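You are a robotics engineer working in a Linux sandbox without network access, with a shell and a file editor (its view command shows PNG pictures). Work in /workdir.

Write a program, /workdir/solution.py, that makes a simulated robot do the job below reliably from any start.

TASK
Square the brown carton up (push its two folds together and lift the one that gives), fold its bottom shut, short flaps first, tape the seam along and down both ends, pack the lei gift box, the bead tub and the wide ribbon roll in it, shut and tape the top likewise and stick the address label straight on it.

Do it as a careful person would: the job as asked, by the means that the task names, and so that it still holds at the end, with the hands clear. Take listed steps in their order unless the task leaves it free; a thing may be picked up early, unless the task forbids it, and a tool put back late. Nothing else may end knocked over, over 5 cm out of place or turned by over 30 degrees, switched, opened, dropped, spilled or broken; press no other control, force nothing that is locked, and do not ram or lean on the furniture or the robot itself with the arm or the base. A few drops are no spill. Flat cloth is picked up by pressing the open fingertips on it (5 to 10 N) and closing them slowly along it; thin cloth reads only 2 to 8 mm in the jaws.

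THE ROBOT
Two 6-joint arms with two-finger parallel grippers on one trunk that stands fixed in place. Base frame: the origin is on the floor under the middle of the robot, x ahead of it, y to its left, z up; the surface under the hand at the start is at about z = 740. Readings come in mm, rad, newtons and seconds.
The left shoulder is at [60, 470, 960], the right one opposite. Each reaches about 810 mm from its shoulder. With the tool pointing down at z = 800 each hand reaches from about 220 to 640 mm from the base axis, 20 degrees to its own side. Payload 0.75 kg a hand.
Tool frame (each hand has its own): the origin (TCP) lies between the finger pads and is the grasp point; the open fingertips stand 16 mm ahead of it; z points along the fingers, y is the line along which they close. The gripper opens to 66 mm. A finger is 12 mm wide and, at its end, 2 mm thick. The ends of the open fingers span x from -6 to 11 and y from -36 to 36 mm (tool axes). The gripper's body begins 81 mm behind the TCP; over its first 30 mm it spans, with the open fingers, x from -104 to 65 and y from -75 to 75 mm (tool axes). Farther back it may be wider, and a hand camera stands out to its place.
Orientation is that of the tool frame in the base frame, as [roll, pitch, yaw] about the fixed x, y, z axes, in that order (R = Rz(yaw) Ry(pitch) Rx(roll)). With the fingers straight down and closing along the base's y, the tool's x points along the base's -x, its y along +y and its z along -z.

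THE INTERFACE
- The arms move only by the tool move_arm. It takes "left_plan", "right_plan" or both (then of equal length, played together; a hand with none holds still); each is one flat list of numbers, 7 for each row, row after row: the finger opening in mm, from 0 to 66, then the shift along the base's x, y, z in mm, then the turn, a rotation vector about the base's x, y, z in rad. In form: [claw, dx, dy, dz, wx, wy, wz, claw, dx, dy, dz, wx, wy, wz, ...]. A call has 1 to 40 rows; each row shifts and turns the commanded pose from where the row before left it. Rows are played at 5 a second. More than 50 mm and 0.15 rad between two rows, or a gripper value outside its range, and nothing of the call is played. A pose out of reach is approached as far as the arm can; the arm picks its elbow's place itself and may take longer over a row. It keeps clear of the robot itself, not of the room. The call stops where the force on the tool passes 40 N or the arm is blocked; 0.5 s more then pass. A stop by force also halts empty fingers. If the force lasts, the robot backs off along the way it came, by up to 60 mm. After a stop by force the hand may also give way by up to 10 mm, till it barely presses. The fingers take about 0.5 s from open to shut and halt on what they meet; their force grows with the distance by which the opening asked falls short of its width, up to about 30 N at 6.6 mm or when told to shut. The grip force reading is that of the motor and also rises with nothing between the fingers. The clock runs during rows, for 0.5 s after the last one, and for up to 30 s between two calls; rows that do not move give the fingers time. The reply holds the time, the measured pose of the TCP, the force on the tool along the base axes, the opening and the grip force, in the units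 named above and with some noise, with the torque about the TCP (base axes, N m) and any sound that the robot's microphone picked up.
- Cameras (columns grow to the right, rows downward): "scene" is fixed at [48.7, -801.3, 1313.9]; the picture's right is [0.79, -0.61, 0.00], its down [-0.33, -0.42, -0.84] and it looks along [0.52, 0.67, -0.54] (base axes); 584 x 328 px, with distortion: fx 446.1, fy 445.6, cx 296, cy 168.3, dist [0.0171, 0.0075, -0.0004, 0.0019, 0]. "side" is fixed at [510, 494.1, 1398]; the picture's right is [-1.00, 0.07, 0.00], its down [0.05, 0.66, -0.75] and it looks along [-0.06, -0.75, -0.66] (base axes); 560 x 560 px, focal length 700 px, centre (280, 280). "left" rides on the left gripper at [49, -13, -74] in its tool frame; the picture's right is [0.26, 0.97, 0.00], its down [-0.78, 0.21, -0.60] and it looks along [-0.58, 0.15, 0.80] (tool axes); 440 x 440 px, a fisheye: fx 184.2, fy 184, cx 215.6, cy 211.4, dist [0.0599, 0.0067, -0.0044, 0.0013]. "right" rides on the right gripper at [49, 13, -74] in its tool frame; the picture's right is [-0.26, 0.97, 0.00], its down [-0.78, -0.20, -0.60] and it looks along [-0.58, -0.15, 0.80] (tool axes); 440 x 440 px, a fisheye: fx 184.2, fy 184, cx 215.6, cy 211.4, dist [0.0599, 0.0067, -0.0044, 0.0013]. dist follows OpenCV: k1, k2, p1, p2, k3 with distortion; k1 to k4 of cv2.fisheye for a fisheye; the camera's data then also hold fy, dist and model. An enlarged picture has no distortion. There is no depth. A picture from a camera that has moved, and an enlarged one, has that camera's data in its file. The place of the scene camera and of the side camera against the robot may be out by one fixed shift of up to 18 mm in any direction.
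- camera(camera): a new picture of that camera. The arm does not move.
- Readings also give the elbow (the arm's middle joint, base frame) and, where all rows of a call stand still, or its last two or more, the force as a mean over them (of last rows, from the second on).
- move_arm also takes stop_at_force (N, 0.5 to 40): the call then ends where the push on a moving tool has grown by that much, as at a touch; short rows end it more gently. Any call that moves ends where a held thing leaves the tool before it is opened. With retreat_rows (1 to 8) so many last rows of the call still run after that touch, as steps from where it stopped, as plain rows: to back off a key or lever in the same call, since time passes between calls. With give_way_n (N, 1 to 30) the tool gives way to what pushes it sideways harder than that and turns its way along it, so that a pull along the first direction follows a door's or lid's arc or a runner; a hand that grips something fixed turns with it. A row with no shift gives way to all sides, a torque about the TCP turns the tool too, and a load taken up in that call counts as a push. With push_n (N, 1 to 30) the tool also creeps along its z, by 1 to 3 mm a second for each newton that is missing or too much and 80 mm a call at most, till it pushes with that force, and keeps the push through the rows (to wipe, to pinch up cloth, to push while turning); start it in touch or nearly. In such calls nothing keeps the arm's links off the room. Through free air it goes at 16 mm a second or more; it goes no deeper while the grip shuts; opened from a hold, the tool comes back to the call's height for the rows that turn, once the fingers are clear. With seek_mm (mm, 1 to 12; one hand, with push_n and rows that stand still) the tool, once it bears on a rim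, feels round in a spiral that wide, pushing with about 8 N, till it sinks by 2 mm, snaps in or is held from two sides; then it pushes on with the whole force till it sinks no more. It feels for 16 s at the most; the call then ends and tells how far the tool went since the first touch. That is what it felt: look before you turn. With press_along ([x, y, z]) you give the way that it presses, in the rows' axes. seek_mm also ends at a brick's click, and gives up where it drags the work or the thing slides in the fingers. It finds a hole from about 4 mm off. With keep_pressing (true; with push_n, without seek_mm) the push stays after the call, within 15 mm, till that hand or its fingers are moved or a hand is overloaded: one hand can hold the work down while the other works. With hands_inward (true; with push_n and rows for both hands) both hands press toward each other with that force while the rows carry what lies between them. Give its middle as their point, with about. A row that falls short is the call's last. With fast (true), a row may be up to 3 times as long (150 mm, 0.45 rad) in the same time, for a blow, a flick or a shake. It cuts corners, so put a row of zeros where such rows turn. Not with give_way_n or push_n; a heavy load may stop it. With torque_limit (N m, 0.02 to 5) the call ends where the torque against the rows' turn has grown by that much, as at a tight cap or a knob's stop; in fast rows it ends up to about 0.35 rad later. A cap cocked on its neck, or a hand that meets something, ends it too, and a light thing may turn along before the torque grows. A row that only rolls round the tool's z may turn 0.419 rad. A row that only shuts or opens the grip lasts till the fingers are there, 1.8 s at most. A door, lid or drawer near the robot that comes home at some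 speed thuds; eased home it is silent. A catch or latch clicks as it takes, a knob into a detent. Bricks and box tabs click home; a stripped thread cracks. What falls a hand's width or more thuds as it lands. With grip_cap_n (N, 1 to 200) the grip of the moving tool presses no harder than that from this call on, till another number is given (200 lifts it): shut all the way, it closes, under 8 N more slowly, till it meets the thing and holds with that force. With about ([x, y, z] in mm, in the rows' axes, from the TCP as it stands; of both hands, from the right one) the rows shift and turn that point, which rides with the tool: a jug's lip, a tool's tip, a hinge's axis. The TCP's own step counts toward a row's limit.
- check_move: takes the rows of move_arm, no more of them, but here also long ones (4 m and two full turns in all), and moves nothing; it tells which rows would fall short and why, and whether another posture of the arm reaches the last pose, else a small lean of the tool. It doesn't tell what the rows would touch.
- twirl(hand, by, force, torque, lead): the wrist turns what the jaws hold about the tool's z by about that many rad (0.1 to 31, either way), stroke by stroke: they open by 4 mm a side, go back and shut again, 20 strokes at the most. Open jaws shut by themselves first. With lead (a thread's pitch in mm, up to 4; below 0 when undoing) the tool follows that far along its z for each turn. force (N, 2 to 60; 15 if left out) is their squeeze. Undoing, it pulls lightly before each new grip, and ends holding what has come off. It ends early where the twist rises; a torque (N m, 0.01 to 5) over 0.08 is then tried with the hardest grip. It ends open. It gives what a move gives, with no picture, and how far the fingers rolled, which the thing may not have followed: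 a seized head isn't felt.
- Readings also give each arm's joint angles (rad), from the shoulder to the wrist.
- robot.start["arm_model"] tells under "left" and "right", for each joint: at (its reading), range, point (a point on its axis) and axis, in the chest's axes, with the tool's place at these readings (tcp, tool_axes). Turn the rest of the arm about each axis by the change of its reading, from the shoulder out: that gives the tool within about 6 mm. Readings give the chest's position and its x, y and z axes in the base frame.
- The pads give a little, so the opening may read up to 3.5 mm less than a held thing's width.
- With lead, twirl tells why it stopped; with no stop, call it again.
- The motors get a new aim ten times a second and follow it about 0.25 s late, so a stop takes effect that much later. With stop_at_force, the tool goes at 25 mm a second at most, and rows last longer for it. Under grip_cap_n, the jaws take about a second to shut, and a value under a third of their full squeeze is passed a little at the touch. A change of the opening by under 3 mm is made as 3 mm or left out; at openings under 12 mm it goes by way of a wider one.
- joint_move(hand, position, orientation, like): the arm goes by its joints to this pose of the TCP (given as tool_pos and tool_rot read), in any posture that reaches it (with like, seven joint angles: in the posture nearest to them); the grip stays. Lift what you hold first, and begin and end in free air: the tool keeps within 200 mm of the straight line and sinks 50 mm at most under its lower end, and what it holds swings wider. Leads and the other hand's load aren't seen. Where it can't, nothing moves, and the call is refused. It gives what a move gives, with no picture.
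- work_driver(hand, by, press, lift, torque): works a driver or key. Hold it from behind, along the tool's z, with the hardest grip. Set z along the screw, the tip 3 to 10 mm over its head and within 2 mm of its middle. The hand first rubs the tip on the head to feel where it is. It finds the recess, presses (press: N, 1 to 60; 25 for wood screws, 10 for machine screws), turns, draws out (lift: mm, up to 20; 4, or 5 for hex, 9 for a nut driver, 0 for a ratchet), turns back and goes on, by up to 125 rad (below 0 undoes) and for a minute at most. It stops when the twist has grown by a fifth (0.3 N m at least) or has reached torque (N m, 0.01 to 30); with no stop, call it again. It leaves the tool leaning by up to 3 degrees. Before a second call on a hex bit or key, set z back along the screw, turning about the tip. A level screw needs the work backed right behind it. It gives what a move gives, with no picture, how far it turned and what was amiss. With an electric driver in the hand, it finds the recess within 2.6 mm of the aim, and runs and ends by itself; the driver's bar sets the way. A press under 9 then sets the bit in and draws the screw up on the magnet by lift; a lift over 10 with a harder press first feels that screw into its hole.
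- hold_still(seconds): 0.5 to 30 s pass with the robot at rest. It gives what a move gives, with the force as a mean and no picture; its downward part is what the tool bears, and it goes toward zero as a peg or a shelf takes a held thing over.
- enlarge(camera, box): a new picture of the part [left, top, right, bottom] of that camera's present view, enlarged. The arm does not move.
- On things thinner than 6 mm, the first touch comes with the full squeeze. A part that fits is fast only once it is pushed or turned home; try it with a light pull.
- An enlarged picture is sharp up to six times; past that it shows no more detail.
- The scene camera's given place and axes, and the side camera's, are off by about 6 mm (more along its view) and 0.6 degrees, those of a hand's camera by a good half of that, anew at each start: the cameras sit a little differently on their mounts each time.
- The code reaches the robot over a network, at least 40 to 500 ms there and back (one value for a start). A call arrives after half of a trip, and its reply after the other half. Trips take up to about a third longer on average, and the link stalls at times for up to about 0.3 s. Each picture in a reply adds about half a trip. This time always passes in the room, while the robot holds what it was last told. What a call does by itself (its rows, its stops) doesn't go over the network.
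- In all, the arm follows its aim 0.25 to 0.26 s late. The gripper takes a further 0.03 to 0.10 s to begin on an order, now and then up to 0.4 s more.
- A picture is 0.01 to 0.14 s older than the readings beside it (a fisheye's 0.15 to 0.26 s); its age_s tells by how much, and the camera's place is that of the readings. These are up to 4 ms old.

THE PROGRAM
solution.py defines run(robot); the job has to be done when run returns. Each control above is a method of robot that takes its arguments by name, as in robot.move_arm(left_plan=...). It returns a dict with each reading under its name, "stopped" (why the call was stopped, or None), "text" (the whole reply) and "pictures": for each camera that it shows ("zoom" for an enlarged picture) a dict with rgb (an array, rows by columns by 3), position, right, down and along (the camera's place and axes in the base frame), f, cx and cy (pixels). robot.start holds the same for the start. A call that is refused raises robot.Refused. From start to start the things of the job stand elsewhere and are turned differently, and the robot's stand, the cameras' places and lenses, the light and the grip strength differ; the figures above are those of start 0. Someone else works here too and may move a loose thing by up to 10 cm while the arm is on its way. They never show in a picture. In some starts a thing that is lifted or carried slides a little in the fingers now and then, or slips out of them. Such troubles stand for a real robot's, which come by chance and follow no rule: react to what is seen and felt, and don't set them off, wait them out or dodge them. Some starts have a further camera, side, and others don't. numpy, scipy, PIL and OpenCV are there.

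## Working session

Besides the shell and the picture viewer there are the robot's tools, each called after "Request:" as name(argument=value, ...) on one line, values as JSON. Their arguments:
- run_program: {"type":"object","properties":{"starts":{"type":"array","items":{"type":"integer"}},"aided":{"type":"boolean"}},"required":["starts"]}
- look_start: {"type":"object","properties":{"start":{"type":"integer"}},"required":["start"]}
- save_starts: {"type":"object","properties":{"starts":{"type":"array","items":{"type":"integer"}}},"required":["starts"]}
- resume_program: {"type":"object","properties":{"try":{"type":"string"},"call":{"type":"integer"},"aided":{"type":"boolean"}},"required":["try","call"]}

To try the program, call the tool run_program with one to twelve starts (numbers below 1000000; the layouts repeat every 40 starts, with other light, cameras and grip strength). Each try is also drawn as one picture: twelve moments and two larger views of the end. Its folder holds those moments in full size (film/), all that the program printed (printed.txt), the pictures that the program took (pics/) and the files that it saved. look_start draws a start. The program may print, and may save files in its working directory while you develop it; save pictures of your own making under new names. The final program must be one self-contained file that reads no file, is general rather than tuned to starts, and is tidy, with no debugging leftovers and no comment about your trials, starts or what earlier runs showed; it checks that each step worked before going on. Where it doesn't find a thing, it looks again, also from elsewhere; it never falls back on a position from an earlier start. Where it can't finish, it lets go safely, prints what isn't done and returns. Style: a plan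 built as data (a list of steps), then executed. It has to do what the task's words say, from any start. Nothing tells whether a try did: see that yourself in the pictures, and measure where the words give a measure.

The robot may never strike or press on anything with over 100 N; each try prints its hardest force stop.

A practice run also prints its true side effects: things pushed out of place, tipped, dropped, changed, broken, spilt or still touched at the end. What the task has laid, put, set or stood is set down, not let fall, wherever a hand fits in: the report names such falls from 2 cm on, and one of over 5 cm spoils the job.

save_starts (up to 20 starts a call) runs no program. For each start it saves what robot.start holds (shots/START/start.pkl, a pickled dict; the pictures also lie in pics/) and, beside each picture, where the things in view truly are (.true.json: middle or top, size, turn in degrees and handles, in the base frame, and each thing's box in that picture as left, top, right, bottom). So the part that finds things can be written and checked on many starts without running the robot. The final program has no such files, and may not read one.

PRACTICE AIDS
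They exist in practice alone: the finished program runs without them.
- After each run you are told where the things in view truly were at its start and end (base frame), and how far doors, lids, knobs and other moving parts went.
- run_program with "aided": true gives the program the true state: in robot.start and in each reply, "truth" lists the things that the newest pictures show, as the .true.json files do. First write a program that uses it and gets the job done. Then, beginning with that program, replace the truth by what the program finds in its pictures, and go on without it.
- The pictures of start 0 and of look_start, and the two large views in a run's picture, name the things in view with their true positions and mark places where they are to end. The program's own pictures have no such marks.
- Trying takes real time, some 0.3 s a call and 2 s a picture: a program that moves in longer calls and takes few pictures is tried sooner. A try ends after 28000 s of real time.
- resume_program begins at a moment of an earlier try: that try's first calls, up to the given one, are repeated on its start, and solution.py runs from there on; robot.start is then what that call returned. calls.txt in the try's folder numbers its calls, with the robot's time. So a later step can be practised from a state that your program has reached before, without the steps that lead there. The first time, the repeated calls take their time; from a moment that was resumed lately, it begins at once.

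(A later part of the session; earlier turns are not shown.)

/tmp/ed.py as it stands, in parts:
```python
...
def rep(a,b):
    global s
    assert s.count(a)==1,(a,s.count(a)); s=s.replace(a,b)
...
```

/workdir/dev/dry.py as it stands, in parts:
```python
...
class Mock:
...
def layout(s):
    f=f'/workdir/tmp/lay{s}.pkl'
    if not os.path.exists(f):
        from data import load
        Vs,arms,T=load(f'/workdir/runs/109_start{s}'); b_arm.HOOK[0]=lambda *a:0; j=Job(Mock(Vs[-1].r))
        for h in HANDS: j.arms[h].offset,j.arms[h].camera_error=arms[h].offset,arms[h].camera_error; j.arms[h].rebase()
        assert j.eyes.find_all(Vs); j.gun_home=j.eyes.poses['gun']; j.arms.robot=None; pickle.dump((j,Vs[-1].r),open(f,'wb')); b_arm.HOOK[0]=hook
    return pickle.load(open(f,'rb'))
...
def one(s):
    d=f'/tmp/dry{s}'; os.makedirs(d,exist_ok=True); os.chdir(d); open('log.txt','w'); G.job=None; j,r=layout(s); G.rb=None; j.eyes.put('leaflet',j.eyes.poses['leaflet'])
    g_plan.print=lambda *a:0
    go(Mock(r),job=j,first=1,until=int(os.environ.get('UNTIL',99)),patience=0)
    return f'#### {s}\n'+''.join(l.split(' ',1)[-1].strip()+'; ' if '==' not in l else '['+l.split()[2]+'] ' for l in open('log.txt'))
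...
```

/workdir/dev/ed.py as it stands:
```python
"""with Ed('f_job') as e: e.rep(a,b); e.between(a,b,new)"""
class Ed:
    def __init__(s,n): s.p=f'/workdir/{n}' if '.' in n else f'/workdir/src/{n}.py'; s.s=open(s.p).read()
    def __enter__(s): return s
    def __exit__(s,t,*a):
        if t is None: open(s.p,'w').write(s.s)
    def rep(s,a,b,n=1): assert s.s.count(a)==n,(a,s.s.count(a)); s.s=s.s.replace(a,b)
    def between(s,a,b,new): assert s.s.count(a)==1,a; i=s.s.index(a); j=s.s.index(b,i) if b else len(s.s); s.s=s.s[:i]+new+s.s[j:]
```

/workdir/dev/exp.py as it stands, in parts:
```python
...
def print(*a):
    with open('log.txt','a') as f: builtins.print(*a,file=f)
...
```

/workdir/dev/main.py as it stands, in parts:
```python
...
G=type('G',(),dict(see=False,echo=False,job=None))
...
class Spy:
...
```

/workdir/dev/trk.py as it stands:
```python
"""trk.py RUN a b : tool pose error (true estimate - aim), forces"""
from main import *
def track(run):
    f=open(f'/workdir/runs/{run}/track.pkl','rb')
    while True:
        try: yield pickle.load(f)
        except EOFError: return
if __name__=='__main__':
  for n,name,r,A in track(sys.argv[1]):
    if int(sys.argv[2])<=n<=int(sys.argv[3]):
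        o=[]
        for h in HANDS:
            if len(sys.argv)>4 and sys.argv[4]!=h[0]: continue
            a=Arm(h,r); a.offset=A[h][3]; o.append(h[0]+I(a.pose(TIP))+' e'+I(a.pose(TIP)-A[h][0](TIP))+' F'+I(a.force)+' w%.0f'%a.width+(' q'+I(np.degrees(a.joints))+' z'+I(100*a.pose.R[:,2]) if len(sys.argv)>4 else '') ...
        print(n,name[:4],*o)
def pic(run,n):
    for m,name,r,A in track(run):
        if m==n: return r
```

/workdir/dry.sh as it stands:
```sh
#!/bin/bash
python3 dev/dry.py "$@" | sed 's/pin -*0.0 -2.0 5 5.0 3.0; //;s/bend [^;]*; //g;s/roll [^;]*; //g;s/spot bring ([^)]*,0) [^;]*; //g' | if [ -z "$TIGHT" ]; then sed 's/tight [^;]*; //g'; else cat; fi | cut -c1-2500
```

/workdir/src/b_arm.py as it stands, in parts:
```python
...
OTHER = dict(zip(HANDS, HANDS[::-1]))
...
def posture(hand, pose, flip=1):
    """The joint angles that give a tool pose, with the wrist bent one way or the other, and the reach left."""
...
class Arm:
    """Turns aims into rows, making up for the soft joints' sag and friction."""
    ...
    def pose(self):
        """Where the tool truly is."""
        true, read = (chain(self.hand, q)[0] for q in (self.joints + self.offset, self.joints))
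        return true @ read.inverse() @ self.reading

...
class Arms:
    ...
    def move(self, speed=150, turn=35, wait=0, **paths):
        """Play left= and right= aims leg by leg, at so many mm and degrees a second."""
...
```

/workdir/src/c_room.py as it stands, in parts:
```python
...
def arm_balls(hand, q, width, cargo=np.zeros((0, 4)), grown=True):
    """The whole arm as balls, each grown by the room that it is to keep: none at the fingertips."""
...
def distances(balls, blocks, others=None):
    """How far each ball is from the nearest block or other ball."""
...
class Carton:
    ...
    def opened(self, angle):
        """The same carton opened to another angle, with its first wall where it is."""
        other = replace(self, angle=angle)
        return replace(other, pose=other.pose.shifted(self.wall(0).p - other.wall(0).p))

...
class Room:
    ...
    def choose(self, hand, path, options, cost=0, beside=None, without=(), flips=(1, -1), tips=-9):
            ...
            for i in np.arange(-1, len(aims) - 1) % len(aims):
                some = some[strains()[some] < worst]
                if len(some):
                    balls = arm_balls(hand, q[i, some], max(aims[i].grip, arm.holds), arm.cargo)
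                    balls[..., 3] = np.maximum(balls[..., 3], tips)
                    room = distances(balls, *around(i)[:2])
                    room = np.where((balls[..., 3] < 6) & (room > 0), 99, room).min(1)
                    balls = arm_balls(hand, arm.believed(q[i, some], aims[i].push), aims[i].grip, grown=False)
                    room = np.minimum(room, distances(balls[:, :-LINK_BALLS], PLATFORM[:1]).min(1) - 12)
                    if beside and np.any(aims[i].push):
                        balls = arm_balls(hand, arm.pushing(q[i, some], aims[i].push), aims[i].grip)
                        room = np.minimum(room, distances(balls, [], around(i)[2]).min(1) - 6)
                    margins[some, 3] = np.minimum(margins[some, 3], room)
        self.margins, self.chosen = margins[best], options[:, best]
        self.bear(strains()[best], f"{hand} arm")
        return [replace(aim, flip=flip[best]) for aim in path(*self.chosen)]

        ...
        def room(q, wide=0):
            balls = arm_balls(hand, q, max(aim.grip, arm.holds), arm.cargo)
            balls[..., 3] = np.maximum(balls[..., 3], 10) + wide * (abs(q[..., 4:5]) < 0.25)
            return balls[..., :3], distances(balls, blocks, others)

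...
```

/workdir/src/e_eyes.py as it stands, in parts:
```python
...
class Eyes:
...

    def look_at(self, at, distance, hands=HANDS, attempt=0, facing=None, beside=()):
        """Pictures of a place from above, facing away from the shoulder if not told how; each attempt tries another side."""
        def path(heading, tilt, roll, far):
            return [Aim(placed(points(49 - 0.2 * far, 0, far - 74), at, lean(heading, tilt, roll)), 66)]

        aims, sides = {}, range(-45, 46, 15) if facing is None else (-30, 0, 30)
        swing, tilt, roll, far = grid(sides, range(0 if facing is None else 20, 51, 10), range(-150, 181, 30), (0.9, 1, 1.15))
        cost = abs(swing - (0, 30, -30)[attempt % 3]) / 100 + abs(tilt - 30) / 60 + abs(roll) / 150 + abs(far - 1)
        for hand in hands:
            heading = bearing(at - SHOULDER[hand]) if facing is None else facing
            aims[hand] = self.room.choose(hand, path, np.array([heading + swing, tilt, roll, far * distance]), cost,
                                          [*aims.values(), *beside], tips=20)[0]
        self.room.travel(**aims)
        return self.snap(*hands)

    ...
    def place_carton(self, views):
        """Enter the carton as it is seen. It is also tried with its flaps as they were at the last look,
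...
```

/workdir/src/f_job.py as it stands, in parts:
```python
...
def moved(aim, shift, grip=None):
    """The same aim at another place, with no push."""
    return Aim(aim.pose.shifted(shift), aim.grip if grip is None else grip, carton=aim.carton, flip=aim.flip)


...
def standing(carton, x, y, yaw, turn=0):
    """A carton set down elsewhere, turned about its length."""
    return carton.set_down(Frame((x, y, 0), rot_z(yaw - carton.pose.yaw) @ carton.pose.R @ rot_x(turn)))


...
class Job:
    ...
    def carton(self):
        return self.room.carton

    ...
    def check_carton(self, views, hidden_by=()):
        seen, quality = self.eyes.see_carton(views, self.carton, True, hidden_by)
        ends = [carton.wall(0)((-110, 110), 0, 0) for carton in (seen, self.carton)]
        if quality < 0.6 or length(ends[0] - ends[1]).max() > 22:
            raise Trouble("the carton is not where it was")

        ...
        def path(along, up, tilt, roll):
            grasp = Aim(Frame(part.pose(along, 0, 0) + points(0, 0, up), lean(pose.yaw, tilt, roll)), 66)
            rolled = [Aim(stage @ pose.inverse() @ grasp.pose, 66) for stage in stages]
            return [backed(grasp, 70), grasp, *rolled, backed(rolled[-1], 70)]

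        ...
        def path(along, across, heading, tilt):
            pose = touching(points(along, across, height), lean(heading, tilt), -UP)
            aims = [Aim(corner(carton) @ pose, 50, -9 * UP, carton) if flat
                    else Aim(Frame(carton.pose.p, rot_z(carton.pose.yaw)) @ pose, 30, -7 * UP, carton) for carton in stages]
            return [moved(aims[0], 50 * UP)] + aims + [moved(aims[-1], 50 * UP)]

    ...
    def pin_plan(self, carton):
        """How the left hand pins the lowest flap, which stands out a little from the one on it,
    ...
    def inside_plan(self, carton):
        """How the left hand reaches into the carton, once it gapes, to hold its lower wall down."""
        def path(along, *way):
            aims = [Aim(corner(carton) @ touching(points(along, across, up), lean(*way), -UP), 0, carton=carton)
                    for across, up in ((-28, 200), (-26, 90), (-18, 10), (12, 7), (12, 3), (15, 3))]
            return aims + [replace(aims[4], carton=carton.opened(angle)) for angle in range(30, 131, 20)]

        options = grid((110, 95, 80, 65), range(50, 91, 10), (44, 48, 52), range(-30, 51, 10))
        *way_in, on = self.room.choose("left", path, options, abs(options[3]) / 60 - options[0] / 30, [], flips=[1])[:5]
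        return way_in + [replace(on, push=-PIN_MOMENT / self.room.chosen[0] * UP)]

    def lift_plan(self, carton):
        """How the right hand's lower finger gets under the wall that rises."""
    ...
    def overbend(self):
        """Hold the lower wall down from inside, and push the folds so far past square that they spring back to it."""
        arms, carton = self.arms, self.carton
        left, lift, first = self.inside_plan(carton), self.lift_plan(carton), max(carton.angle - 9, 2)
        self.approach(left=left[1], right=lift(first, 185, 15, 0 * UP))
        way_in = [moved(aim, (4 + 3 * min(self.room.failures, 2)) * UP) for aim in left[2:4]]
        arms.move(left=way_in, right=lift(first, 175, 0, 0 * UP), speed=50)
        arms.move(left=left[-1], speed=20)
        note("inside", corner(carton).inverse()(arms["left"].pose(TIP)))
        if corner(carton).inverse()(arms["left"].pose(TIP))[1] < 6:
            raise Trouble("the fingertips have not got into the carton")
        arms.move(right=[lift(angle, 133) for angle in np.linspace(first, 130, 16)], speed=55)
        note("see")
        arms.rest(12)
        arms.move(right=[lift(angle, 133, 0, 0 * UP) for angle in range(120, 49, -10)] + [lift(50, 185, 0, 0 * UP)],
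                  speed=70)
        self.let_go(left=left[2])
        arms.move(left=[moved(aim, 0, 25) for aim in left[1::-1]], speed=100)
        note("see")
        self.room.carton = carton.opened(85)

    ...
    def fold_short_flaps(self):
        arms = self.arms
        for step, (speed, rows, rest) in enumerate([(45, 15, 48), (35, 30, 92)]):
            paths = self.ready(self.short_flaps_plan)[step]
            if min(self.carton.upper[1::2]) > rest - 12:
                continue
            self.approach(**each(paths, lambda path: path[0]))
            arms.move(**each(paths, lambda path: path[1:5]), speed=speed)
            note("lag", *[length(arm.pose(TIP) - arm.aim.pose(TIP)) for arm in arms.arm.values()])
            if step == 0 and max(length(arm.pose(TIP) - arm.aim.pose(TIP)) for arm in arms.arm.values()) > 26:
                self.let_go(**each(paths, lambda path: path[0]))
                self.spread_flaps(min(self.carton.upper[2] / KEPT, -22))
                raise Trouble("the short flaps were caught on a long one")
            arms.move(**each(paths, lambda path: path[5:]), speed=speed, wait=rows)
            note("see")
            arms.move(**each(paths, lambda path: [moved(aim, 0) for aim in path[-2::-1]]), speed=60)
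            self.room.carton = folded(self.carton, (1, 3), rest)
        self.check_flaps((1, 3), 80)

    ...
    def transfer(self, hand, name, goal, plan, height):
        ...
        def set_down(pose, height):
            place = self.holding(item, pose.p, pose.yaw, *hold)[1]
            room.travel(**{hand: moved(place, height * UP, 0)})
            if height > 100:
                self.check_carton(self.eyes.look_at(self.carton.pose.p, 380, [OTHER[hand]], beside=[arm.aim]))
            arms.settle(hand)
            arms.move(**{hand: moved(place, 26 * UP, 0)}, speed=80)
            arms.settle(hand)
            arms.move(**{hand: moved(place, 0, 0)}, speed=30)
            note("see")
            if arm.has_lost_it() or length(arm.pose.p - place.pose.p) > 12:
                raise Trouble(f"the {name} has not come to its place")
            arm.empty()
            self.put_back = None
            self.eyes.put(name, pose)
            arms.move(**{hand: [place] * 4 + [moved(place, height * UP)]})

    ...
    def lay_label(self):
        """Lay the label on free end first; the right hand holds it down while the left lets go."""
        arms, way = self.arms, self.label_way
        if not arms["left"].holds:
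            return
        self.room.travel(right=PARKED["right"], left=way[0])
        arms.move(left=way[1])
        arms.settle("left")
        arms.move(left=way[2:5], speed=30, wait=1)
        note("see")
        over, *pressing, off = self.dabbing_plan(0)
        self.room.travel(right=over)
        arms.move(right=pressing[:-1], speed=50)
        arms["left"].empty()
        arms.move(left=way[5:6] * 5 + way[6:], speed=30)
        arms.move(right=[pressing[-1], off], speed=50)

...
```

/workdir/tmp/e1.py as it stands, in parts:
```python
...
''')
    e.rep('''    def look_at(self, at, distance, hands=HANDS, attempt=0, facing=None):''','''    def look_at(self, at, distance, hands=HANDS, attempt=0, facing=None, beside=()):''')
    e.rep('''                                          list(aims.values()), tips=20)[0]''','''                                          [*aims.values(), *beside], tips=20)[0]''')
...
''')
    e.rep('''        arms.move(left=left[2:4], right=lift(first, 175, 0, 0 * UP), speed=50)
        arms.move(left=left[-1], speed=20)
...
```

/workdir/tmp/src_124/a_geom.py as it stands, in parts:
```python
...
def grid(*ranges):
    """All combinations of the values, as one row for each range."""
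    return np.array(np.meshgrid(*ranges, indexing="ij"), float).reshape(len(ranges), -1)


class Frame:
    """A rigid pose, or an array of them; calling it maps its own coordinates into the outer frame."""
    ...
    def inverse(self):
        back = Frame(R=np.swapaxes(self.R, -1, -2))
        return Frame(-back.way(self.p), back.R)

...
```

```bash
cd /workdir && cat > tmp/e2.py <<'EOF'
from ed import *
with Ed('e_eyes') as e:
    e.rep('''attempt=0, facing=None, beside=()):''','''attempt=0, facing=None):''')
    e.rep('''                                          [*aims.values(), *beside], tips=20)[0]''','''                                          list(aims.values()) if len(hands) > 1 else None, tips=20)[0]''')
with Ed('f_job') as e:
    e.rep('''380, [OTHER[hand]], beside=[arm.aim]))''','''380, [OTHER[hand]]))''')
    e.rep('''        arms, way = self.arms, self.label_way
        if not arms["left"].holds:
            return
''','''        arms = self.arms
        if not arms["left"].holds:
            return
        views = self.eyes.look_at(self.carton.pose.p, 340, ["right"], self.room.failures)
        if self.room.failures:
            self.eyes.place_carton(views)
        self.check_carton(views)
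        way = [replace(aim, pose=self.carton.pose @ aim.carton.pose.inverse() @ aim.pose) for aim in self.label_way]
''')
EOF
PYTHONPATH=dev python3 tmp/e2.py; cat src/b_arm.py | sed -n 95,304p
```

```text
        self.hand = hand
        self.offset = np.zeros(6)   # true joint angles less their readings
        self.read(reading)
        self.restart(self.width, sagging=0.6)

    def empty(self):
        self.contact, self.load, self.cargo, self.holds = Arm.contact, Arm.load, Arm.cargo, Arm.holds

    def has_lost_it(self):
        return self.width < self.holds - 8

    def read(self, reading):
        get = lambda name: reading[f"{self.hand}_{name}"]
        self.reading = Frame(get("tool_pos"), Rotation.from_euler("xyz", get("tool_rot")).as_matrix())
        self.force = np.array(reading.get(f"{self.hand}_mean force") or get("force"), float)
        self.width = get("width")
        self.joints = np.delete(get("joint angles"), 2) * JOINT_SIGNS[self.hand]

    @property
    def pose(self):
        """Where the tool truly is."""
        true, read = (chain(self.hand, q)[0] for q in (self.joints + self.offset, self.joints))
        return true @ read.inverse() @ self.reading

    def restart(self, grip, sagging=0.0):
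        """Take the measured pose as the commanded one, as the robot does after a stop."""
        self.q = self.loaded = self.joints + self.offset
        self.aim = Aim(self.pose, min(grip, 66), flip=np.sign(self.q[4]))
        self.slack, self.trim = np.zeros((2, 6))
        self.guess_command(sagging)

    def guess_command(self, sagging):
        """Take it that the tool hangs below its command by this part of the usual sag."""
        sag = sagging * SAG * own_weight(*chain(self.hand, self.joints + self.offset))
        self.command, self.guessed = chain(self.hand, self.joints - sag)[0] if sagging else self.reading, True

    def rebase(self):
        """Go on from where the tool is, with the command as it is."""
        known = self.command, self.guessed
        self.restart(self.aim.grip)
        self.command, self.guessed = known

    def pushing(self, q, push):
        """The joint angles that are commanded to push with a force in a posture."""
        tool, places, axes = chain(self.hand, q)
        return q + torques(places, axes, tool(self.contact), push) / STIFFNESS

    def believed(self, q, push):
        """The joint angles that the robot then takes the arm to have, as it keeps it clear of its stand."""
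        return self.pushing(q, push) - self.offset - SAG * own_weight(*chain(self.hand, q))

    def order(self, aim):
        """The opening and the pose to command for an aim."""
        self.q, spare = posture(self.hand, aim.pose, aim.flip) if aim.q is None else (aim.q, 0)
        self.aim = replace(aim, flip=np.sign(self.q[4]), q=None)
        if spare < 0:
            raise Trouble(f"a place is out of the {self.hand} arm's reach")
        tool, places, axes = chain(self.hand, self.q)
        weight = own_weight(tool, places, axes)
        load = torques(places, axes, tool(self.load_at), self.load * UP)
        loaded = self.pushing(self.q, aim.push) + self.trim + load / STIFFNESS
        self.slack = np.clip(self.slack + (loaded - self.loaded) / 0.004, -1, 1)
        self.loaded = loaded
        friction = FRICTION + LOAD_FRICTION * np.abs(weight)
        self.motors = loaded - self.offset - SAG * weight + 0.9 * friction * self.slack
        return 0 if self.holds else aim.grip, chain(self.hand, self.motors)[0]

    def rows(self, orders):
        rows, self.sent = [], [self.command]
        for grip, pose in orders:
            shift, turn = pose.p - self.command.p, rotvec(pose.R @ self.command.R.T)
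            shift *= min(1, 49.5 / (length(shift) + 1e-9))
            turn *= min(1, 0.149 / (length(turn) + 1e-9))
            self.command = Frame(self.command.p + shift, rot(turn) @ self.command.R)
            self.sent.append(self.command)
            rows += [float(v) for v in (grip, *shift, *turn)]
        return rows

    def cut_short(self, row, missing):
        """Account for a call that ended so far (mm, with turns taken at the hand's length) before the end of a row."""
        before, after = self.sent[row - 1:row + 1]
        whole = length(after.p - before.p) + HAND * length(rotvec(after.R @ before.R.T))
        self.command, self.guessed = after.toward(before, min(missing / (whole + 1e-6), 1)), True


class Arms:
    """Both arms, moved together through lists of aims."""

    def __init__(self, robot):
        self.robot = robot
        self.arm = {hand: Arm(hand, robot.start) for hand in HANDS}

    def __getitem__(self, hand):
        return self.arm[hand]

    def read(self, reply):
        for arm in self.arm.values():
            arm.read(reply)
        return reply

    def move(self, speed=150, turn=35, wait=0, **paths):
        """Play left= and right= aims leg by leg, at so many mm and degrees a second."""
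        paths = {h: list(p) if isinstance(p, list) else [p] for h, p in paths.items() if p}
        rows = {hand: [] for hand in paths}
        for leg in range(max(map(len, paths.values()))):
            legs, count = {}, 1
            for hand, path in paths.items():
                old = self[hand].aim
                new = path[leg] if leg < len(path) else old
                new = Aim(new) if isinstance(new, Frame) else new
                new = replace(new, pose=new.pose or old.pose, grip=old.grip if new.grip is None else new.grip)
                angle = np.degrees(length(rotvec(new.pose.R @ old.pose.R.T)))
                seconds = max(length(new.pose.p - old.pose.p) / speed, angle / turn, length(new.push - old.push) / 20)
                legs[hand], count = (old, self[hand].q, new), max(count, int(np.ceil(5 * seconds - 0.05)))
            for hand, (old, q, new) in legs.items():
                for part in np.arange(1, count + 1) / count:
                    rows[hand].append(self[hand].order(Aim(
                        old.pose.toward(new.pose, part), new.grip, old.push + part * (new.push - old.push),
                        flip=old.flip, q=None if new.q is None else q + part * (new.q - q))))
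        for hand in rows:
            rows[hand] += rows[hand][-1:] * wait
        self.play(rows)

    def play(self, orders, **options):
        """Send orders as rows. They go on where a row has fallen only a little short."""
        while any(orders.values()):
            plans = {f"{hand}_plan": self[hand].rows(some[:40]) for hand, some in orders.items()}
            reply = self.read(self.robot.move_arm(**options, **plans))
            done, short = 40, {key.split()[0]: reply[key] for key in reply if "out of reach" in key}
            if reply["stopped"]:
                done = self.after_stop(reply["stopped"], orders)
            elif short:
                done = int(re.search(r"\d+", str(short))[0])
                missing = {hand: shortfall(short.get(hand, "")) for hand in orders}
                note("short", str(short)[:150])
                for hand in orders:
                    self[hand].cut_short(done, missing[hand])
                if not 0 < max(missing.values()) < 35:
                    raise Trouble(f"a move ended early: {short}")
            orders = {hand: some[done:] for hand, some in orders.items()}

    def after_stop(self, why, orders):
        """The row to go on from, where a hand has only brushed past something or still has what it held."""
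        for hand, arm in self.arm.items():
            arm.guess_command(0.9)
            if hand not in orders:
                self.robot.move_arm(**{f"{hand}_plan": arm.rows([arm.order(arm.aim)] * 2)})
        left = re.search(r"row (\d+) \((\w+) hand\): the held thing left", why)
        if left and not self[left[2]].has_lost_it():
            return min(int(left[1]), max(map(len, orders.values())) - 1)
        for hand, some in orders.items():
            self[hand].restart(some[0][0])
        raise Trouble("a move ended early: " + why)

    def swing(self, hand, aims):
        """Go a short way by the joints, as rows hardly can where the wrist is straight."""
        arm, before = self[hand], dict(vars(self[hand]))
        arm.command, arm.guessed = arm.order(aims[-1])[1], False
        try:
            reply = self.robot.joint_move(hand=hand, position=arm.command.p.tolist(),
                                          orientation=Rotation.from_matrix(arm.command.R).as_euler("xyz").tolist(),
                                          like=np.insert(arm.motors * JOINT_SIGNS[hand], 2, 0).tolist())
        except self.robot.Refused:
            note("refused", hand)
            vars(arm).update(before)
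            return self.move(**{hand: aims}, speed=120, turn=20)
        if self.read(reply)["stopped"]:
            arm.restart(arm.aim.grip)
            raise Trouble("a move ended early: " + reply["stopped"])

    def check_place(self, hand):
        """A tool in free air is sent to its aim once more if it stands well off it, or its command is in doubt."""
        arm = self[hand]
        if np.abs(arm.joints + arm.offset - arm.q).max() > 0.3:
            arm.rebase()
            raise Trouble(f"the {hand} arm has not come to its place")
        if arm.guessed or length(arm.pose.p - arm.aim.pose.p) > 28:
            note("astray", hand, arm.pose.p - arm.aim.pose.p, arm.guessed)
            self.swing(hand, [arm.aim])

    def withdraw(self, hand):
        """Ease a hand's push, open it unless it carries something, and draw it back and up within the arm's reach."""
        arm = self[hand]
        arm.rebase()
        here = Aim(arm.pose, 0 if arm.width < 1.2 else min(arm.width + 25, 66))
        away = here.pose.shifted(30 * UP - here.pose.way(0, 0, 55))
        inward = unit(SHOULDER[hand] - away(0, 0, -HAND)) * max(40 - posture(hand, away)[1], 0)
        q = posture(hand, away.shifted(inward), arm.aim.flip)[0].clip(*(JOINT_RANGE + (0.1, -0.1)).T + arm.offset)
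        self.move(**{hand: [here, here, Aim(chain(hand, q)[0], q=q)]}, speed=60)
        self.swing(hand, [arm.aim])

    def rest(self, seconds):
        self.read(self.robot.hold_still(seconds=seconds))

    def squeeze(self, hand, force=200):
        """Shut the fingers with no more than this force."""
        arm = self[hand]
        self.play({hand: [arm.order(replace(arm.aim, grip=0))] * 6}, grip_cap_n=force)
        return arm.width

    def settle(self, *hands, within=1.5, tries=2):
        """Trim the commands until the free-standing tools read as aimed."""
        for _ in range(tries):
            off = [h for h in hands if np.linalg.norm(self[h].pose.p - self[h].aim.pose.p) > within]
            if not off:
                return
            for hand in off:
                arm = self[hand]
                arm.trim += 0.8 * np.clip(arm.q - posture(hand, arm.pose, arm.aim.flip)[0], -0.03, 0.03)
            self.move(**{hand: self[hand].aim for hand in off})
```

```bash
cd /workdir && sleep 330; grep "END\|TROUBLE\|BAD" /tmp/dry{0,4,10,11,13,39,20,6}/log.txt | head -30; cat src/a_geom.py | head -60
```

```text
/tmp/dry0/log.txt:383 END t1498 20:09
/tmp/dry4/log.txt:366 END t1426 20:09
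/tmp/dry10/log.txt:8 TROUBLE there is no free place on the table ['square:447', 'bring:323', 'spot:79', 'best_spot:247'] 
/tmp/dry11/log.txt:342 END t1375 20:12
/tmp/dry13/log.txt:403 END t1531 20:12
/tmp/dry39/log.txt:389 END t1506 20:14
/tmp/dry20/log.txt:377 END t1434 20:15
import numpy as np
from scipy.spatial.transform import Rotation

# ---------------------------------------------------------------- geometry

UP = np.array([0.0, 0.0, 1.0])


def vec(*values):
    return np.array(values, float)


def length(v):
    return np.linalg.norm(v, axis=-1)


def unit(v):
    return np.asarray(v, float) / length(v)[..., None]


def points(x, y, z):
    return np.stack(np.broadcast_arrays(x, y, z), -1).astype(float)


def rot(rotvec):
    return Rotation.from_rotvec(rotvec).as_matrix()


def rotvec(matrix):
    return Rotation.from_matrix(matrix).as_rotvec()


def axis_turn(degrees, i, j):
    angle = np.radians(degrees)
    R = np.zeros(np.shape(angle) + (3, 3)) + np.eye(3)
    R[..., i, i] = R[..., j, j] = np.cos(angle)
    R[..., j, i], R[..., i, j] = np.sin(angle), -np.sin(angle)
    return R


def rot_x(degrees):
    return axis_turn(degrees, 1, 2)


def rot_y(degrees):
    return axis_turn(degrees, 2, 0)


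def rot_z(degrees):
    return axis_turn(degrees, 0, 1)


def lean(heading, tilt, roll=0):
    """Tool axes for fingers that lean from straight down toward a heading (degrees)."""
    return rot_z(heading) @ rot_y(180 - tilt) @ rot_z(roll)


def aimed(along, closing):
    """Tool axes for fingers that point along one direction and close about along another."""
    z = unit(along)
```

```bash
cd /workdir && pkill -f dry.py; cat /tmp/dry10/log.txt | cut -c1-250; sed -n 1,94p src/c_room.py | sed -n 1,60p; cat dev/main.py | sed -n 60,110p
```

```text
0 == 1 make room beside the carton t247 20:09
5    width 0
7 == 2 square the carton up t267 20:09
8    spot bring (383,-202,-63,0) s0.0 0s
8 {'keep_free:138': (5864, (-102, '(480,-350,-82,1)')), 'pin_plan:350le1': (95, (-103, '(405,-250,-102,1)')), 'pin_plan:350le2': (849, (-102, '(440,-280,-86,1)')), 'pin_plan:350le0': (143, (-112, '(460,-320,-82,1)')), 'squaring_plan:381': (27, (-103,
8 TROUBLE there is no free place on the table ['square:447', 'bring:323', 'spot:79', 'best_spot:247'] 
8 ABORT
from b_arm import *
from contextlib import contextmanager, suppress
from functools import cache
from scipy.spatial.distance import cdist

# ---------------------------------------------------------------- keeping clear

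# The hand as balls (x, y, z, radius) in the tool frame; a finger's y counts from its tip's inner face.
FINGER_BALLS = np.array([(x, y, z, r) for xs, y, z, r in [
    ((-1.5, 5.5), 1.2, 14.5, 1.5), ((-3, 6), 2.7, 8, 2.3), ((-5, 6), 4.5, 0, 3), ((-7, 6), 7.3, -10, 5),
    ((-8, 6), 10, -20, 7), ((-12, 12), 13, -35, 8.5), ((-17, 17), 16, -50, 10), ((-17, 17), 17, -68, 10)]
    for x in xs])
BODY_BALLS = np.array(
    [(x, y, -90, 12) for x in (-9, 9) for y in (-66, -46, 46, 66)]
    + [(x, y, -90, 12) for x in (-17, 17) for y in (-24, 0, 24)]
    + [(x, y, -117, 18) for x in (-28, -6) for y in (-12, 12)]
    + [(x, y, z, 13) for x in (-107, -76) for y in (-13, 13) for z in (-103, -126)]
    + [(50, 0, -85, 22), (-52, 0, -135, 15), (0, 0, -150, 30), (0, 0, -175, 30), (0, 0, -200, 32)], float)
LINK_BALLS = 11   # the rest of the arm


def arm_balls(hand, q, width, cargo=np.zeros((0, 4)), grown=True):
    """The whole arm as balls, each grown by the room that it is to keep: none at the fingertips."""
    tool, (shoulder, _, elbow, wrist, _, _), _ = chain(hand, q)
    fingers = FINGER_BALLS + (0, width / 2, 0, 0)
    balls = np.vstack([fingers, fingers * (1, -1, 1, 1), BODY_BALLS])
    balls[:, 3] += grown * np.minimum(0.11 * (16 - balls[:, 2]) - 4, 12)
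    balls = np.vstack([balls, cargo])
    links = np.concatenate([np.linspace(wrist, elbow, 9)[1:], np.linspace(elbow, shoulder, 8)[1:4]])
    centres = np.concatenate([tool.p[..., None, :] + balls[:, :3] @ np.swapaxes(tool.R, -1, -2),
                              np.moveaxis(links, 0, -2)], -2)
    radii = np.r_[balls[:, 3], np.full(LINK_BALLS, 46)]
    return np.concatenate([centres, np.broadcast_to(radii[:, None], centres[..., :1].shape)], -1)


@dataclass
class Block:
    """A box or an upright drum: the pose of its middle, and its size."""
    pose: Frame
    size: tuple
    round: bool = False

    def corners(self):
        return self.pose(grid((-1, 1), (-1, 1), (-1, 1)).T * self.size / 2)

    def distance(self, at):
        own = (at - self.pose.p) @ self.pose.R
        x, y, z = np.moveaxis(np.abs(own) - np.asarray(self.size) / 2, -1, 0)
        if self.round:
            x, y = length(own[..., :2]) - self.size[0] / 2, -np.inf
        outside = np.sqrt(np.maximum(x, 0) ** 2 + np.maximum(y, 0) ** 2 + np.maximum(z, 0) ** 2)
        return outside + np.minimum(np.maximum(np.maximum(x, y), z), 0)


def distances(balls, blocks, others=None):
    """How far each ball is from the nearest block or other ball."""
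    flat = balls.reshape(-1, 4)
    nearest = np.min([block.distance(flat[:, :3]) for block in blocks], 0, initial=np.inf)
    if others is not None:
        nearest = np.minimum(nearest, (cdist(flat[:, :3], others[:, :3]) - others[:, 3]).min(1) + 6)
        if G.cams and j.carton: zoom('side' if 'side' in G.cams else 'scene',j.carton.pose.p+30*UP,260)
        if G.troubles>G.patience: raise KeyboardInterrupt
    else: log('  ',kind,*[I(x) if isinstance(x,np.ndarray) else round(x,1) if isinstance(x,float) else x for x in a])
b_arm.HOOK[0]=hook; g_plan.print=lambda *a:0
_init=View.__init__
def init(s,*a): _init(s,*a); s.n=G.rb.n if G.job else 0
View.__init__=init
_choose,_spot=Room.choose,Room.best_spot
def choose(s,hand,*a,**k):
    o=_choose(s,hand,*a,**k)
    if not G.spot and s.margins.min()<2: log('   tight',sys._getframe(1).f_code.co_name,hand,I(s.chosen),o[0].flip,I(s.margins))
    return o
def spot(s,plan,*a):
    G.spot=True; t=time.process_time(); why={}
    def p(*x):
        try: plan(*x)
        except Trouble as e:
            f=[f for f in traceback.extract_tb(e.__traceback__) if 'f_job' in f.filename][-1]; why.setdefault(f'{f.name}:{f.lineno}'+(str(e)[4:6]+str(s.margins.argmin()) if 'arm' in str(e) else ''),[]).append((-round(s.strain),I(x))); raise
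    try:
        try: o=_spot(s,p,*a)
        except Trouble: log({k:(len(v),max(v)) for k,v in why.items()}); raise
        s.strain=0; plan(*o); log('   spot',sys._getframe(1).f_code.co_name,I(o),'s%.1f %.0fs'%(s.strain,time.process_time()-t)); return o
    finally: G.spot=False
_way=Room.way
def way(s,hand,aim,others):
    for w,a in(('from',s.arms[hand].aim),('to',aim)):
        b=s.balls(hand,replace(a,grip=aim.grip)); b[:,3]=np.minimum(b[:,3],10); D={n:distances(b,k)+b[:,3] for n,k in dict(s.things,carton=s.carton.blocks() if s.carton else []).items() if k and n not in('table','robot','unseen')}
        D={n:(round(d.min()),int(d.argmin())) for n,d in D.items() if d.min()<17}
        if D: log('   near',w,hand,[f.name for f in traceback.extract_stack() if 'f_job' in f.filename][-2:],D)
    try: return _way(s,hand,aim,others)
    except Trouble:
        for a in(s.arms[hand].aim,aim):
            b=s.balls(hand,replace(a,grip=aim.grip)); D={n:distances(b,k) for n,k in dict(s.things,carton=s.carton.blocks() if s.carton else []).items() if k}; D['arm']=distances(b,PLATFORM[1:],others)
            log('   noway',hand,I(a.pose.p),I(np.degrees(posture(hand,a.pose,a.flip)[0])),{n:(round(d.min()),int(d.argmin())) for n,d in D.items() if d.min()<15})
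        raise
Room.way=way
Room.choose,Room.best_spot,G.spot=choose,spot,False
def save(k):
    j=G.job; rb=j.arms.robot; j.arms.robot=None; pickle.dump((k,j,G.cams),open(f'ck_{rb.n}.pkl','wb')); j.arms.robot=rb
def go(robot,frm=None,until=99,see=False,patience=6,job=None,first=0):
    G.see,G.patience,G.troubles=see,patience,0
    if frm:
        k,job,G.cams=pickle.load(open(f'/workdir/runs/{frm[0]}/ck_{frm[1]}.pkl','rb')); G.rb=job.arms.robot=Spy(robot,frm[1]); job.__dict__.setdefault('gun_place',job.eyes.poses['gun']); first=first or k
    else:
        G.rb=Spy(robot); job=job or Job(G.rb); job.arms.robot=G.rb
        G.cams={c:{k:v for k,v in p.items() if k!='rgb'} for c,p in robot.start.get('pictures',{}).items() if c in('side','scene')}
    G.job=job
    try:
        for k in range(first,min(until,len(PLAN))):
            log('==',k,PLAN[k][0],'t%.0f'%G.rb.r['time'],time.strftime('%H:%M'))
            if not attempt(job,*PLAN[k]): log('GAVE UP'); return
```

```bash
cd /workdir && sed -n 5p /tmp/dry10/log.txt | cut -c1-1500; grep -n "PLATFORM =" -A3 src/*.py; cat > tmp/t40.py <<'EOF'
import sys; sys.path.insert(0,'/workdir/dev')
from dry import *
s=sys.argv[1]
os.makedirs(f'/tmp/dry{s}',exist_ok=True); os.chdir(f'/tmp/dry{s}')
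import c_room
for mode in sys.argv[2:]:
    if mode=='off': Arm.believed=lambda s,q,p:q*0+(0,0,1.5,0,0,0)
    os.environ['UNTIL']='3'
    print(mode,one(s)[:900])
EOF
python3 tmp/t40.py 10 off; grep -h "== 2" -A6 runs/12[234]_start10/log.txt | cut -c1-200
```

```text
8 {'keep_free:138': (5864, (-102, '(480,-350,-82,1)')), 'pin_plan:350le1': (95, (-103, '(405,-250,-102,1)')), 'pin_plan:350le2': (849, (-102, '(440,-280,-86,1)')), 'pin_plan:350le0': (143, (-112, '(460,-320,-82,1)')), 'squaring_plan:381': (27, (-103, '(385,-360,-118,1)')), 'lift_plan:374ri3': (53, (-105, '(400,-230,-110,1)')), 'inside_plan:364le2': (120, (-106, '(425,-270,-98,1)')), 'pin_plan:350le3': (31, (-116, '(405,-240,-94,1)')), 'lift_plan:374ri2': (54, (-104, '(390,-220,-114,1)')), 'inside_plan:364le3': (2, (-108, '(410,-220,-106,1)')), 'inside_plan:364le1': (13, (-107, '(410,-250,-106,1)'))}
src/c_room.py:65:PLATFORM = [Block(Frame((0, 0, 735)), (360, 1400, 200))] + [
src/c_room.py-66-    Block(Frame((60, y, 880)), (200, 180, 170)) for y in (470, -470)]
src/c_room.py-67-
src/c_room.py-68-# ---------------------------------------------------------------- the carton
off #### 10
[1] width 0; [2] spot bring (383,-202,-63,0) s0.0 0s; spot bring (425,-220,-102,1) s9.3 14s; tight drag_plan left (60,130,60,36) 1 (25,16,-1,17); spot bring (425,-220,-102,0) s6.1 2s; pin -0.0 -2.0 5 5.0 3.0; tight inside_plan left (65,60,52,10) 1 (128,6,13,-5); inside (65,12,7); END t392 20:17; 
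110 == 2 square the carton up t257 15:30
114   plac (383,-202,-63) a2 (0,0,0,0) q0.99 err(0,-1,0,0) a(2) B(0,0,0,0) T(0,?,0,0)
114    spot bring (383,-202,-63,0) s0.0 0s
114    spot bring (425,-220,-102,1) s9.3 13s
114    tight drag_plan left (28,130,75,36) 1 (25,20,-1,9)
121   appr (383,-201,-63) a2 (0,0,0,0) q0.99 err(-1,0,0,0) a(2) B(0,0,0,0) T(0,0,?,0)
128   plac (427,-217,-91) a2 (0,0,0,0) q0.99 err(-1,-2,0,0) a(2) B(0,0,0,0) T(0,?,0,0)
--
923 == 20 put the tape gun back t2169 16:18
927   gun (417,-681) (1) q0.93 err(-1,-1,0,1,0)
932    width 21.8
937   gun (402,-611) (2) q0.94 err(-3,0,0,0,0)
937 == 21 take the hands away t2195 16:19
938 END t2199 16:19
```

```bash
cd /workdir && cat tmp/t35.py | head -40; grep -h "robot's body" runs/12[234]_*/log.txt | cut -c1-260 | head -20
```

```text
import sys,glob; sys.path.insert(0,'/workdir/dev')
from trk import *
np.set_printoptions(precision=0,suppress=True,linewidth=200)
hit=[];ok=[]
for d in sorted(glob.glob('/workdir/runs/12[0-4]_*')):
    run=os.path.basename(d)
    for n,name,r,A in track(run):
        for h in HANDS:
            msg=str([r[k] for k in r if 'out of reach' in k and k.startswith(h)])
            j=np.delete(r[h+'_joint angles'],2)*JOINT_SIGNS[h]; w=r[h+'_width']
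            if 'body' in msg:
                q=j-0.9*SAG*own_weight(*chain(h,j)); o=[]
                for qq in (j+A[h][3],q):
                    b=arm_balls(h,qq,w,grown=False); D=distances(b,PLATFORM); i=D.argmin(); o+=['%.0f'%D[i],i,b[i]]
                if not hit or hit[-1][0]!=run or n-hit[-1][1]>4: print(run,n,h,*o,'w%.0f'%w,np.degrees(j),'off',np.degrees(A[h][3]).round(1))
                hit.append((run,n))
            elif name=='move_arm' and not r['stopped']:
                q=posture(h,A[h][4],np.sign(j[4]))[0]; D=distances(arm_balls(h,q,w,grown=False),PLATFORM)
                if D.min()<30: ok.append((round(D.min()),int(D.argmin()),run,n,h))
for i in sorted({o[1] for o in ok}): print(i,[o[0] for o in sorted(ok) if o[1]==i][:12])
print(len(FINGER_BALLS)*2,len(BODY_BALLS)); print(BODY_BALLS[18:])
615    short {'left': "row 29 (row 29: the arm would meet the robot's body; short by 3.0 mm and 0.052 rad)"}
616    short {'left': "row 1 (row 1: the arm would meet the robot's body; short by 8.0 mm and 0.122 rad)"}
617    short {'left': "row 1 (row 1: the arm would meet the robot's body; short by 8.0 mm and 0.122 rad)"}
618    short {'left': "row 1 (row 1: the arm would meet the robot's body; short by 8.0 mm and 0.122 rad)"}
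619    short {'left': "row 1 (row 1: the arm would meet the robot's body; short by 8.0 mm and 0.122 rad)"}
620    short {'left': "row 1 (row 1: the arm would meet the robot's body; short by 8.0 mm and 0.122 rad)"}
621    short {'left': "row 1 (row 1: the arm would meet the robot's body; short by 8.0 mm and 0.122 rad)"}
622    short {'left': "row 1 (row 1: the arm would meet the robot's body; short by 9.0 mm and 0.122 rad)"}
623    short {'left': "row 1 (row 1: the arm would meet the robot's body; short by 9.0 mm and 0.122 rad)"}
624    short {'left': "row 1 (row 1: the arm would meet the robot's body; short by 8.0 mm and 0.122 rad)"}
625    short {'left': "row 1 (row 1: the arm would meet the robot's body; short by 9.0 mm and 0.122 rad)"}
626    short {'left': "row 1 (row 1: the arm would meet the robot's body; short by 8.0 mm and 0.122 rad)"}
627    short {'left': "row 1 (row 1: the arm would meet the robot's body; short by 7.0 mm and 0.122 rad)"}
628    short {'left': "row 1 (row 1: the arm would meet the robot's body; short by 7.0 mm and 0.122 rad)"}
629    short {'left': "row 1 (row 1: the arm would meet the robot's body; short by 8.0 mm and 0.122 rad)"}
630    short {'left': "row 1 (row 1: the arm would meet the robot's body; short by 8.0 mm and 0.122 rad)"}
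631    short {'left': "row 1 (row 1: the arm would meet the robot's body; short by 8.0 mm and 0.122 rad)"}
632    short {'left': "row 1 (row 1: the arm would meet the robot's body; short by 7.0 mm and 0.122 rad)"}
633    short {'left': "row 1 (row 1: the arm would meet the robot's body; short by 9.0 mm and 0.122 rad)"}
634    short {'left': "row 1 (row 1: the arm would meet the robot's body; short by 7.0 mm and 0.122 rad)"}
```

```bash
cd /workdir && cat > tmp/t40.py <<'EOF'
import sys; sys.path.insert(0,'/workdir/dev')
from dry import *
s=sys.argv[1]
os.makedirs(f'/tmp/dry{s}',exist_ok=True); os.chdir(f'/tmp/dry{s}')
j,r=layout(s); G.job=j; G.rb=Spy(Mock(r)); j.arms.robot=G.rb
bel=Arm.believed
c=standing(j.carton,425,-220,-102)
j.eyes.put('gun',Frame((420,-680,769)))
for mode in ('on','off'):
    if mode=='off': Arm.believed=lambda s,q,p:q*0+(0,0,1.5,0,0,0)
    for name,p in (('pin',lambda:j.pin_plan(c)),('lift',lambda:j.lift_plan(c)),('inside',lambda:j.inside_plan(c.opened(20)))):
        j.room.strain=0
        try: o=p(); print(mode,name,j.room.chosen,j.room.margins.round())
        except Trouble as e: print(mode,name,e,j.room.chosen,j.room.margins.round())
lift=j.lift_plan(c); arm=j.arms['right']
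for st in ((0,180),(0,170),(0,142),(20,138),(45,140),(90,133),(130,133)):
    a=lift(*st); q=posture('right',a.pose,1)[0]
    print(st,[distances(arm_balls('right',x,a.grip,grown=False)[:-11],PLATFORM[:1]).min().round() for x in (q,bel(arm,q,a.push))])
print(np.degrees(arm.offset))
EOF
python3 tmp/t40.py 10
```

```text
on pin [150.   0.] [140.  32.  25.  28.]
on lift [190.  56.  90.] [286.  28.  25.   6.]
on inside the left arm has no room [95. 70. 44.  0.] [73. 15.  7. -8.]
off pin [150.   0.] [140.  32.  25.  28.]
off lift [180.  56.  90.] [308.  20.  19.   6.]
off inside [65. 60. 52. 10.] [128.   6.  13.  -5.]
(0, 180) [np.float64(13.0), np.float64(15.0)]
(0, 170) [np.float64(15.0), np.float64(17.0)]
(0, 142) [np.float64(21.0), np.float64(23.0)]
(20, 138) [np.float64(33.0), np.float64(34.0)]
(45, 140) [np.float64(76.0), np.float64(78.0)]
(90, 133) [np.float64(112.0), np.float64(117.0)]
(130, 133) [np.float64(105.0), np.float64(109.0)]
[-0.  -0.1 -0.  -0.6  0.7  1.5]
```

```bash
cd /workdir && timeout 500 python3 tmp/t35.py 2>&1 | cut -c1-170 | head -30; cat >> tmp/t40.py <<'EOF'
Arm.believed=lambda s,q,p:q*0+(0,0,1.5,0,0,0)
arm=j.arms['left']
for a in j.inside_plan(c.opened(20)):
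    q=posture('left',a.pose,1)[0]
    D=[distances(arm_balls('left',x,a.grip,grown=False)[:-11],PLATFORM[:1]) for x in (q,bel(arm,q,a.push))]
    print([(d.min().round(),d.argmin()) for d in D])
print(np.degrees(arm.offset))
EOF
python3 tmp/t40.py 10 | tail -6
```

```text
121_start11 149 right -1 1 [ 181. -495.  790.    2.] 3 1 [ 185. -500.  791.    2.] w66 [ -8.  11. 144. -14.  54. -12.] off [-1. -0.  0.  2. -0.  2.]
121_start11 188 right 7 1 [ 188. -489.  758.    2.] 11 1 [ 193. -494.  759.    2.] w66 [ -4.  17. 144. -16.  45. -10.] off [-1. -0.  0.  2. -0.  2.]
121_start7 106 right 32 73 [ -42. -351. 1037.   46.] 31 73 [ -44. -352. 1036.   46.] w66 [-49. -76. 146.  -2.  78.   1.] off [-1.  0. -1.  0.  2.  2.]
122_start21 615 left 2 32 [194. -99. 829.  12.] 4 32 [ 188. -109.  849.   12.] w2 [-83.  51.  81. -67. -58. 110.] off [ 1.  0.  1. -2.  1. -0.]
123_start20 1206 left 14 36 [205. -80. 844.  12.] 11 36 [183. -93. 858.  12.] w3 [-82.  46.  87. -62. -48.  92.] off [ 2. -0.  0. -5. -1.  3.]
123_start8 146 left 6 36 [198. -74. 833.  12.] -3 36 [185. -78. 843.  12.] w0 [-78.  45.  84.  74.  34. -68.] off [ 2.  0. -0. -4. -0. -2.]
123_start8 166 left 11 36 [203. -86. 834.  12.] -1 36 [187. -92. 843.  12.] w0 [ -78.   46.   87.   87.   34. -101.] off [ 2.  0. -0. -4. -0. -2.]
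124_start48 147 left 4 36 [196. -76. 836.  12.] -1 36 [184. -81. 845.  12.] w0 [-78.  45.  84.  74.  34. -69.] off [ 2. -0. -0. -4. -0. -2.]
124_start48 167 left 5 36 [197. -76. 836.  12.] -1 36 [185. -80. 845.  12.] w0 [-78.  45.  84.  73.  34. -68.] off [ 2. -0. -0. -4. -0. -2.]
124_start48 187 left 4 36 [196. -76. 837.  12.] -0 36 [184. -80. 846.  12.] w0 [-78.  45.  84.  75.  34. -70.] off [ 2. -0. -0. -4. -0. -2.]
124_start48 207 left 12 36 [204. -88. 833.  12.] -1 36 [189. -94. 842.  12.] w0 [ -78.   47.   86.   86.   35. -101.] off [ 2. -0. -0. -4. -0. -2.]
124_start48 217 left 14 60 [209. -17. 868.  30.] -1 36 [191. -96. 824.  12.] w25 [ -78.   50.   85.   89.   34. -104.] off [ 2. -0. -0. -4. -0. -2.]
124_start53 134 left 4 36 [ 196. -163.  833.   12.] 2 58 [ 204. -102.  818.   22.] w50 [-78.  61.  55.  37.  41. -66.] off [ 1. -0.  0. -2.  0.  4.]
124_start60 453 left 25 32 [217.  98. 836.  12.] 4 32 [195.  95. 840.  12.] w56 [-55.  39. 125.  31. -66.  14.] off [ 2.  0.  0. -5. -1.  2.]
124_start60 494 left 22 32 [214.  98. 838.  12.] 2 32 [192.  95. 841.  12.] w56 [-55.  39. 125.  31. -66.  12.] off [ 2.  0.  0. -5. -1.  2.]
0 [-7, 22, 23, 27, 28]
1 [3, 5, 8, 22, 23, 24, 24, 24, 25, 25, 25, 29]
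2 [-14, 25, 25, 25]
9 [20, 25]
11 [19, 24]
12 [-1]
13 [5, 6, 10, 10, 11, 16, 16, 17, 19, 29]
15 [13]
17 [25, 26, 26, 26, 26, 26, 27, 30]
23 [20, 20]
29 [16, 27]
32 [-5, -5, 6, 6, 7, 7, 7, 9, 10, 11, 11, 11]
36 [-5, -4, -4, -4, -4, -3, -2, 0, 2, 2, 3, 5]
39 [1, 1, 1, 1, 1, 1, 1, 1, 1, 8, 11, 11]
50 [20, 20]
[(np.float64(119.0), np.int64(58)), (np.float64(128.0), np.int64(58))]
[(np.float64(30.0), np.int64(58)), (np.float64(34.0), np.int64(58))]
[(np.float64(3.0), np.int64(36)), (np.float64(-1.0), np.int64(36))]
[(np.float64(28.0), np.int64(62)), (np.float64(29.0), np.int64(36))]
[(np.float64(25.0), np.int64(62)), (np.float64(8.0), np.int64(62))]
[ 0.4 -0.2 -0.1 -1.7  0.4 -1.6]
```

```bash
cd /workdir && cat > tmp/e3.py <<'EOF'
from ed import *
with Ed('c_room') as e:
    e.rep('PLATFORM[:1]).min(1) - 12)','PLATFORM[:1]).min(1) - 8)')
with Ed('f_job') as e:
    e.rep('''((-28, 200), (-26, 90), (-18, 10), (12, 7), (12, 3), (15, 3))]''','''((-28, 200), (-26, 90), (-18, height + 3), (12, height), (12, 3), (15, 3))]''')
    e.rep('''        options = grid((110, 95, 80, 65), range(50, 91, 10), (44, 48, 52), range(-30, 51, 10))
''','''        height = 11 + 3 * min(self.room.failures, 2)
        options = grid((110, 95, 80, 65), range(50, 91, 10), (44, 48, 52), range(-30, 51, 10))
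''')
    e.rep('''        way_in = [moved(aim, (4 + 3 * min(self.room.failures, 2)) * UP) for aim in left[2:4]]
        arms.move(left=way_in, right''','''        arms.move(left=left[2:4], right''')
EOF
PYTHONPATH=dev python3 tmp/e3.py; UNTIL=4 timeout 560 ./dry.sh 10 0 4 14 22 23 8 21 | cut -c1-600
```

```text
#### 10
[1] width 0; [2] spot bring (405,-230,-110,1) s11.3 33s; inside (65,12,7); [3] spot bring (400,-175,-90,1) s1.8 3s; spot carry (360,-150,-59) s1.2 9s; END t473 20:19; 
#### 0
[1] width 0; [2] spot bring (445,-270,-106,1) s0.0 0s; inside (65,12,7); [3] spot bring (400,-200,-90,1) s3.4 2s; spot carry (350,-170,-56) s1.6 9s; END t458 20:19; 
#### 4
[1] width 0; [2] spot bring (465,-190,-82,1) s6.7 11s; inside (95,12,7); [3] spot carry (350,-170,-56) s1.6 9s; END t402 20:19; multiprocessing.pool.RemoteTraceback: 
"""
Traceback (most recent call last):
  File "/workdir/dev/dry.py", line 46, in one
    d=f'/tmp/dry{s}'; os.makedirs(d,exist_ok=True); os.chdir(d); open('log.txt','w'); G.job=None; j,r=layout(s); G.rb=None; j.eyes.put('leaflet',j.eyes.poses['leaflet'])
                                                                                                      ~~~~~~^^^
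  File "/workdir/dev/dry.py", line 19, in layout
    Vs,arms,T=load(f'/workdir/runs/109_start{s}'); b_arm.HOOK[0]=lambda *a:0; j=Job(Mock(Vs[-1].r))
              ~~~~^^^^^^^^^^^^^^^^^^^^^^^^^^^^^^^
  File "/workdir/dev/data.py", line 14, in load
    calibrate(arms,Vs); pickle.dump({h:(a.offset,a.camera_error) for h,a in arms.items()},open(c,'wb'))
    ~~~~~~~~~^^^^^^^^^
  File "/workdir/src/d_sight.py", line 68, in calibrate
    first, second, first_rays, second_rays = matched_rays(views)
                                             ~~~~~~~~~~~~^^^^^^^
  File "/workdir/src/d_sight.py", line 48, in matched_rays
    clear = {hand: past_the_hand(views, hand) for hand in HANDS}
                   ~~~~~~~~~~~~~^^^^^^^^^^^^^
  File "/workdir/src/d_sight.py", line 41, in past_the_hand
    brightest = np.percentile([view.rgb[..., 1] for view in views if view.hand == hand], 85, axis=0)
IndexError: index -1 is out of bounds for axis 0 with size 0
"""

The above exception was the direct cause of the following exception:

Traceback (most recent call last):
  File "/workdir/dev/dry.py", line 51, in <module>
    for o in mp.Pool(2).imap(one,sys.argv[1:]): print(o)
             ~~~~~~~~~~~~~~~^^^^^^^^^^^^^^^^^^
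IndexError: index -1 is out of bounds for axis 0 with size 0
```

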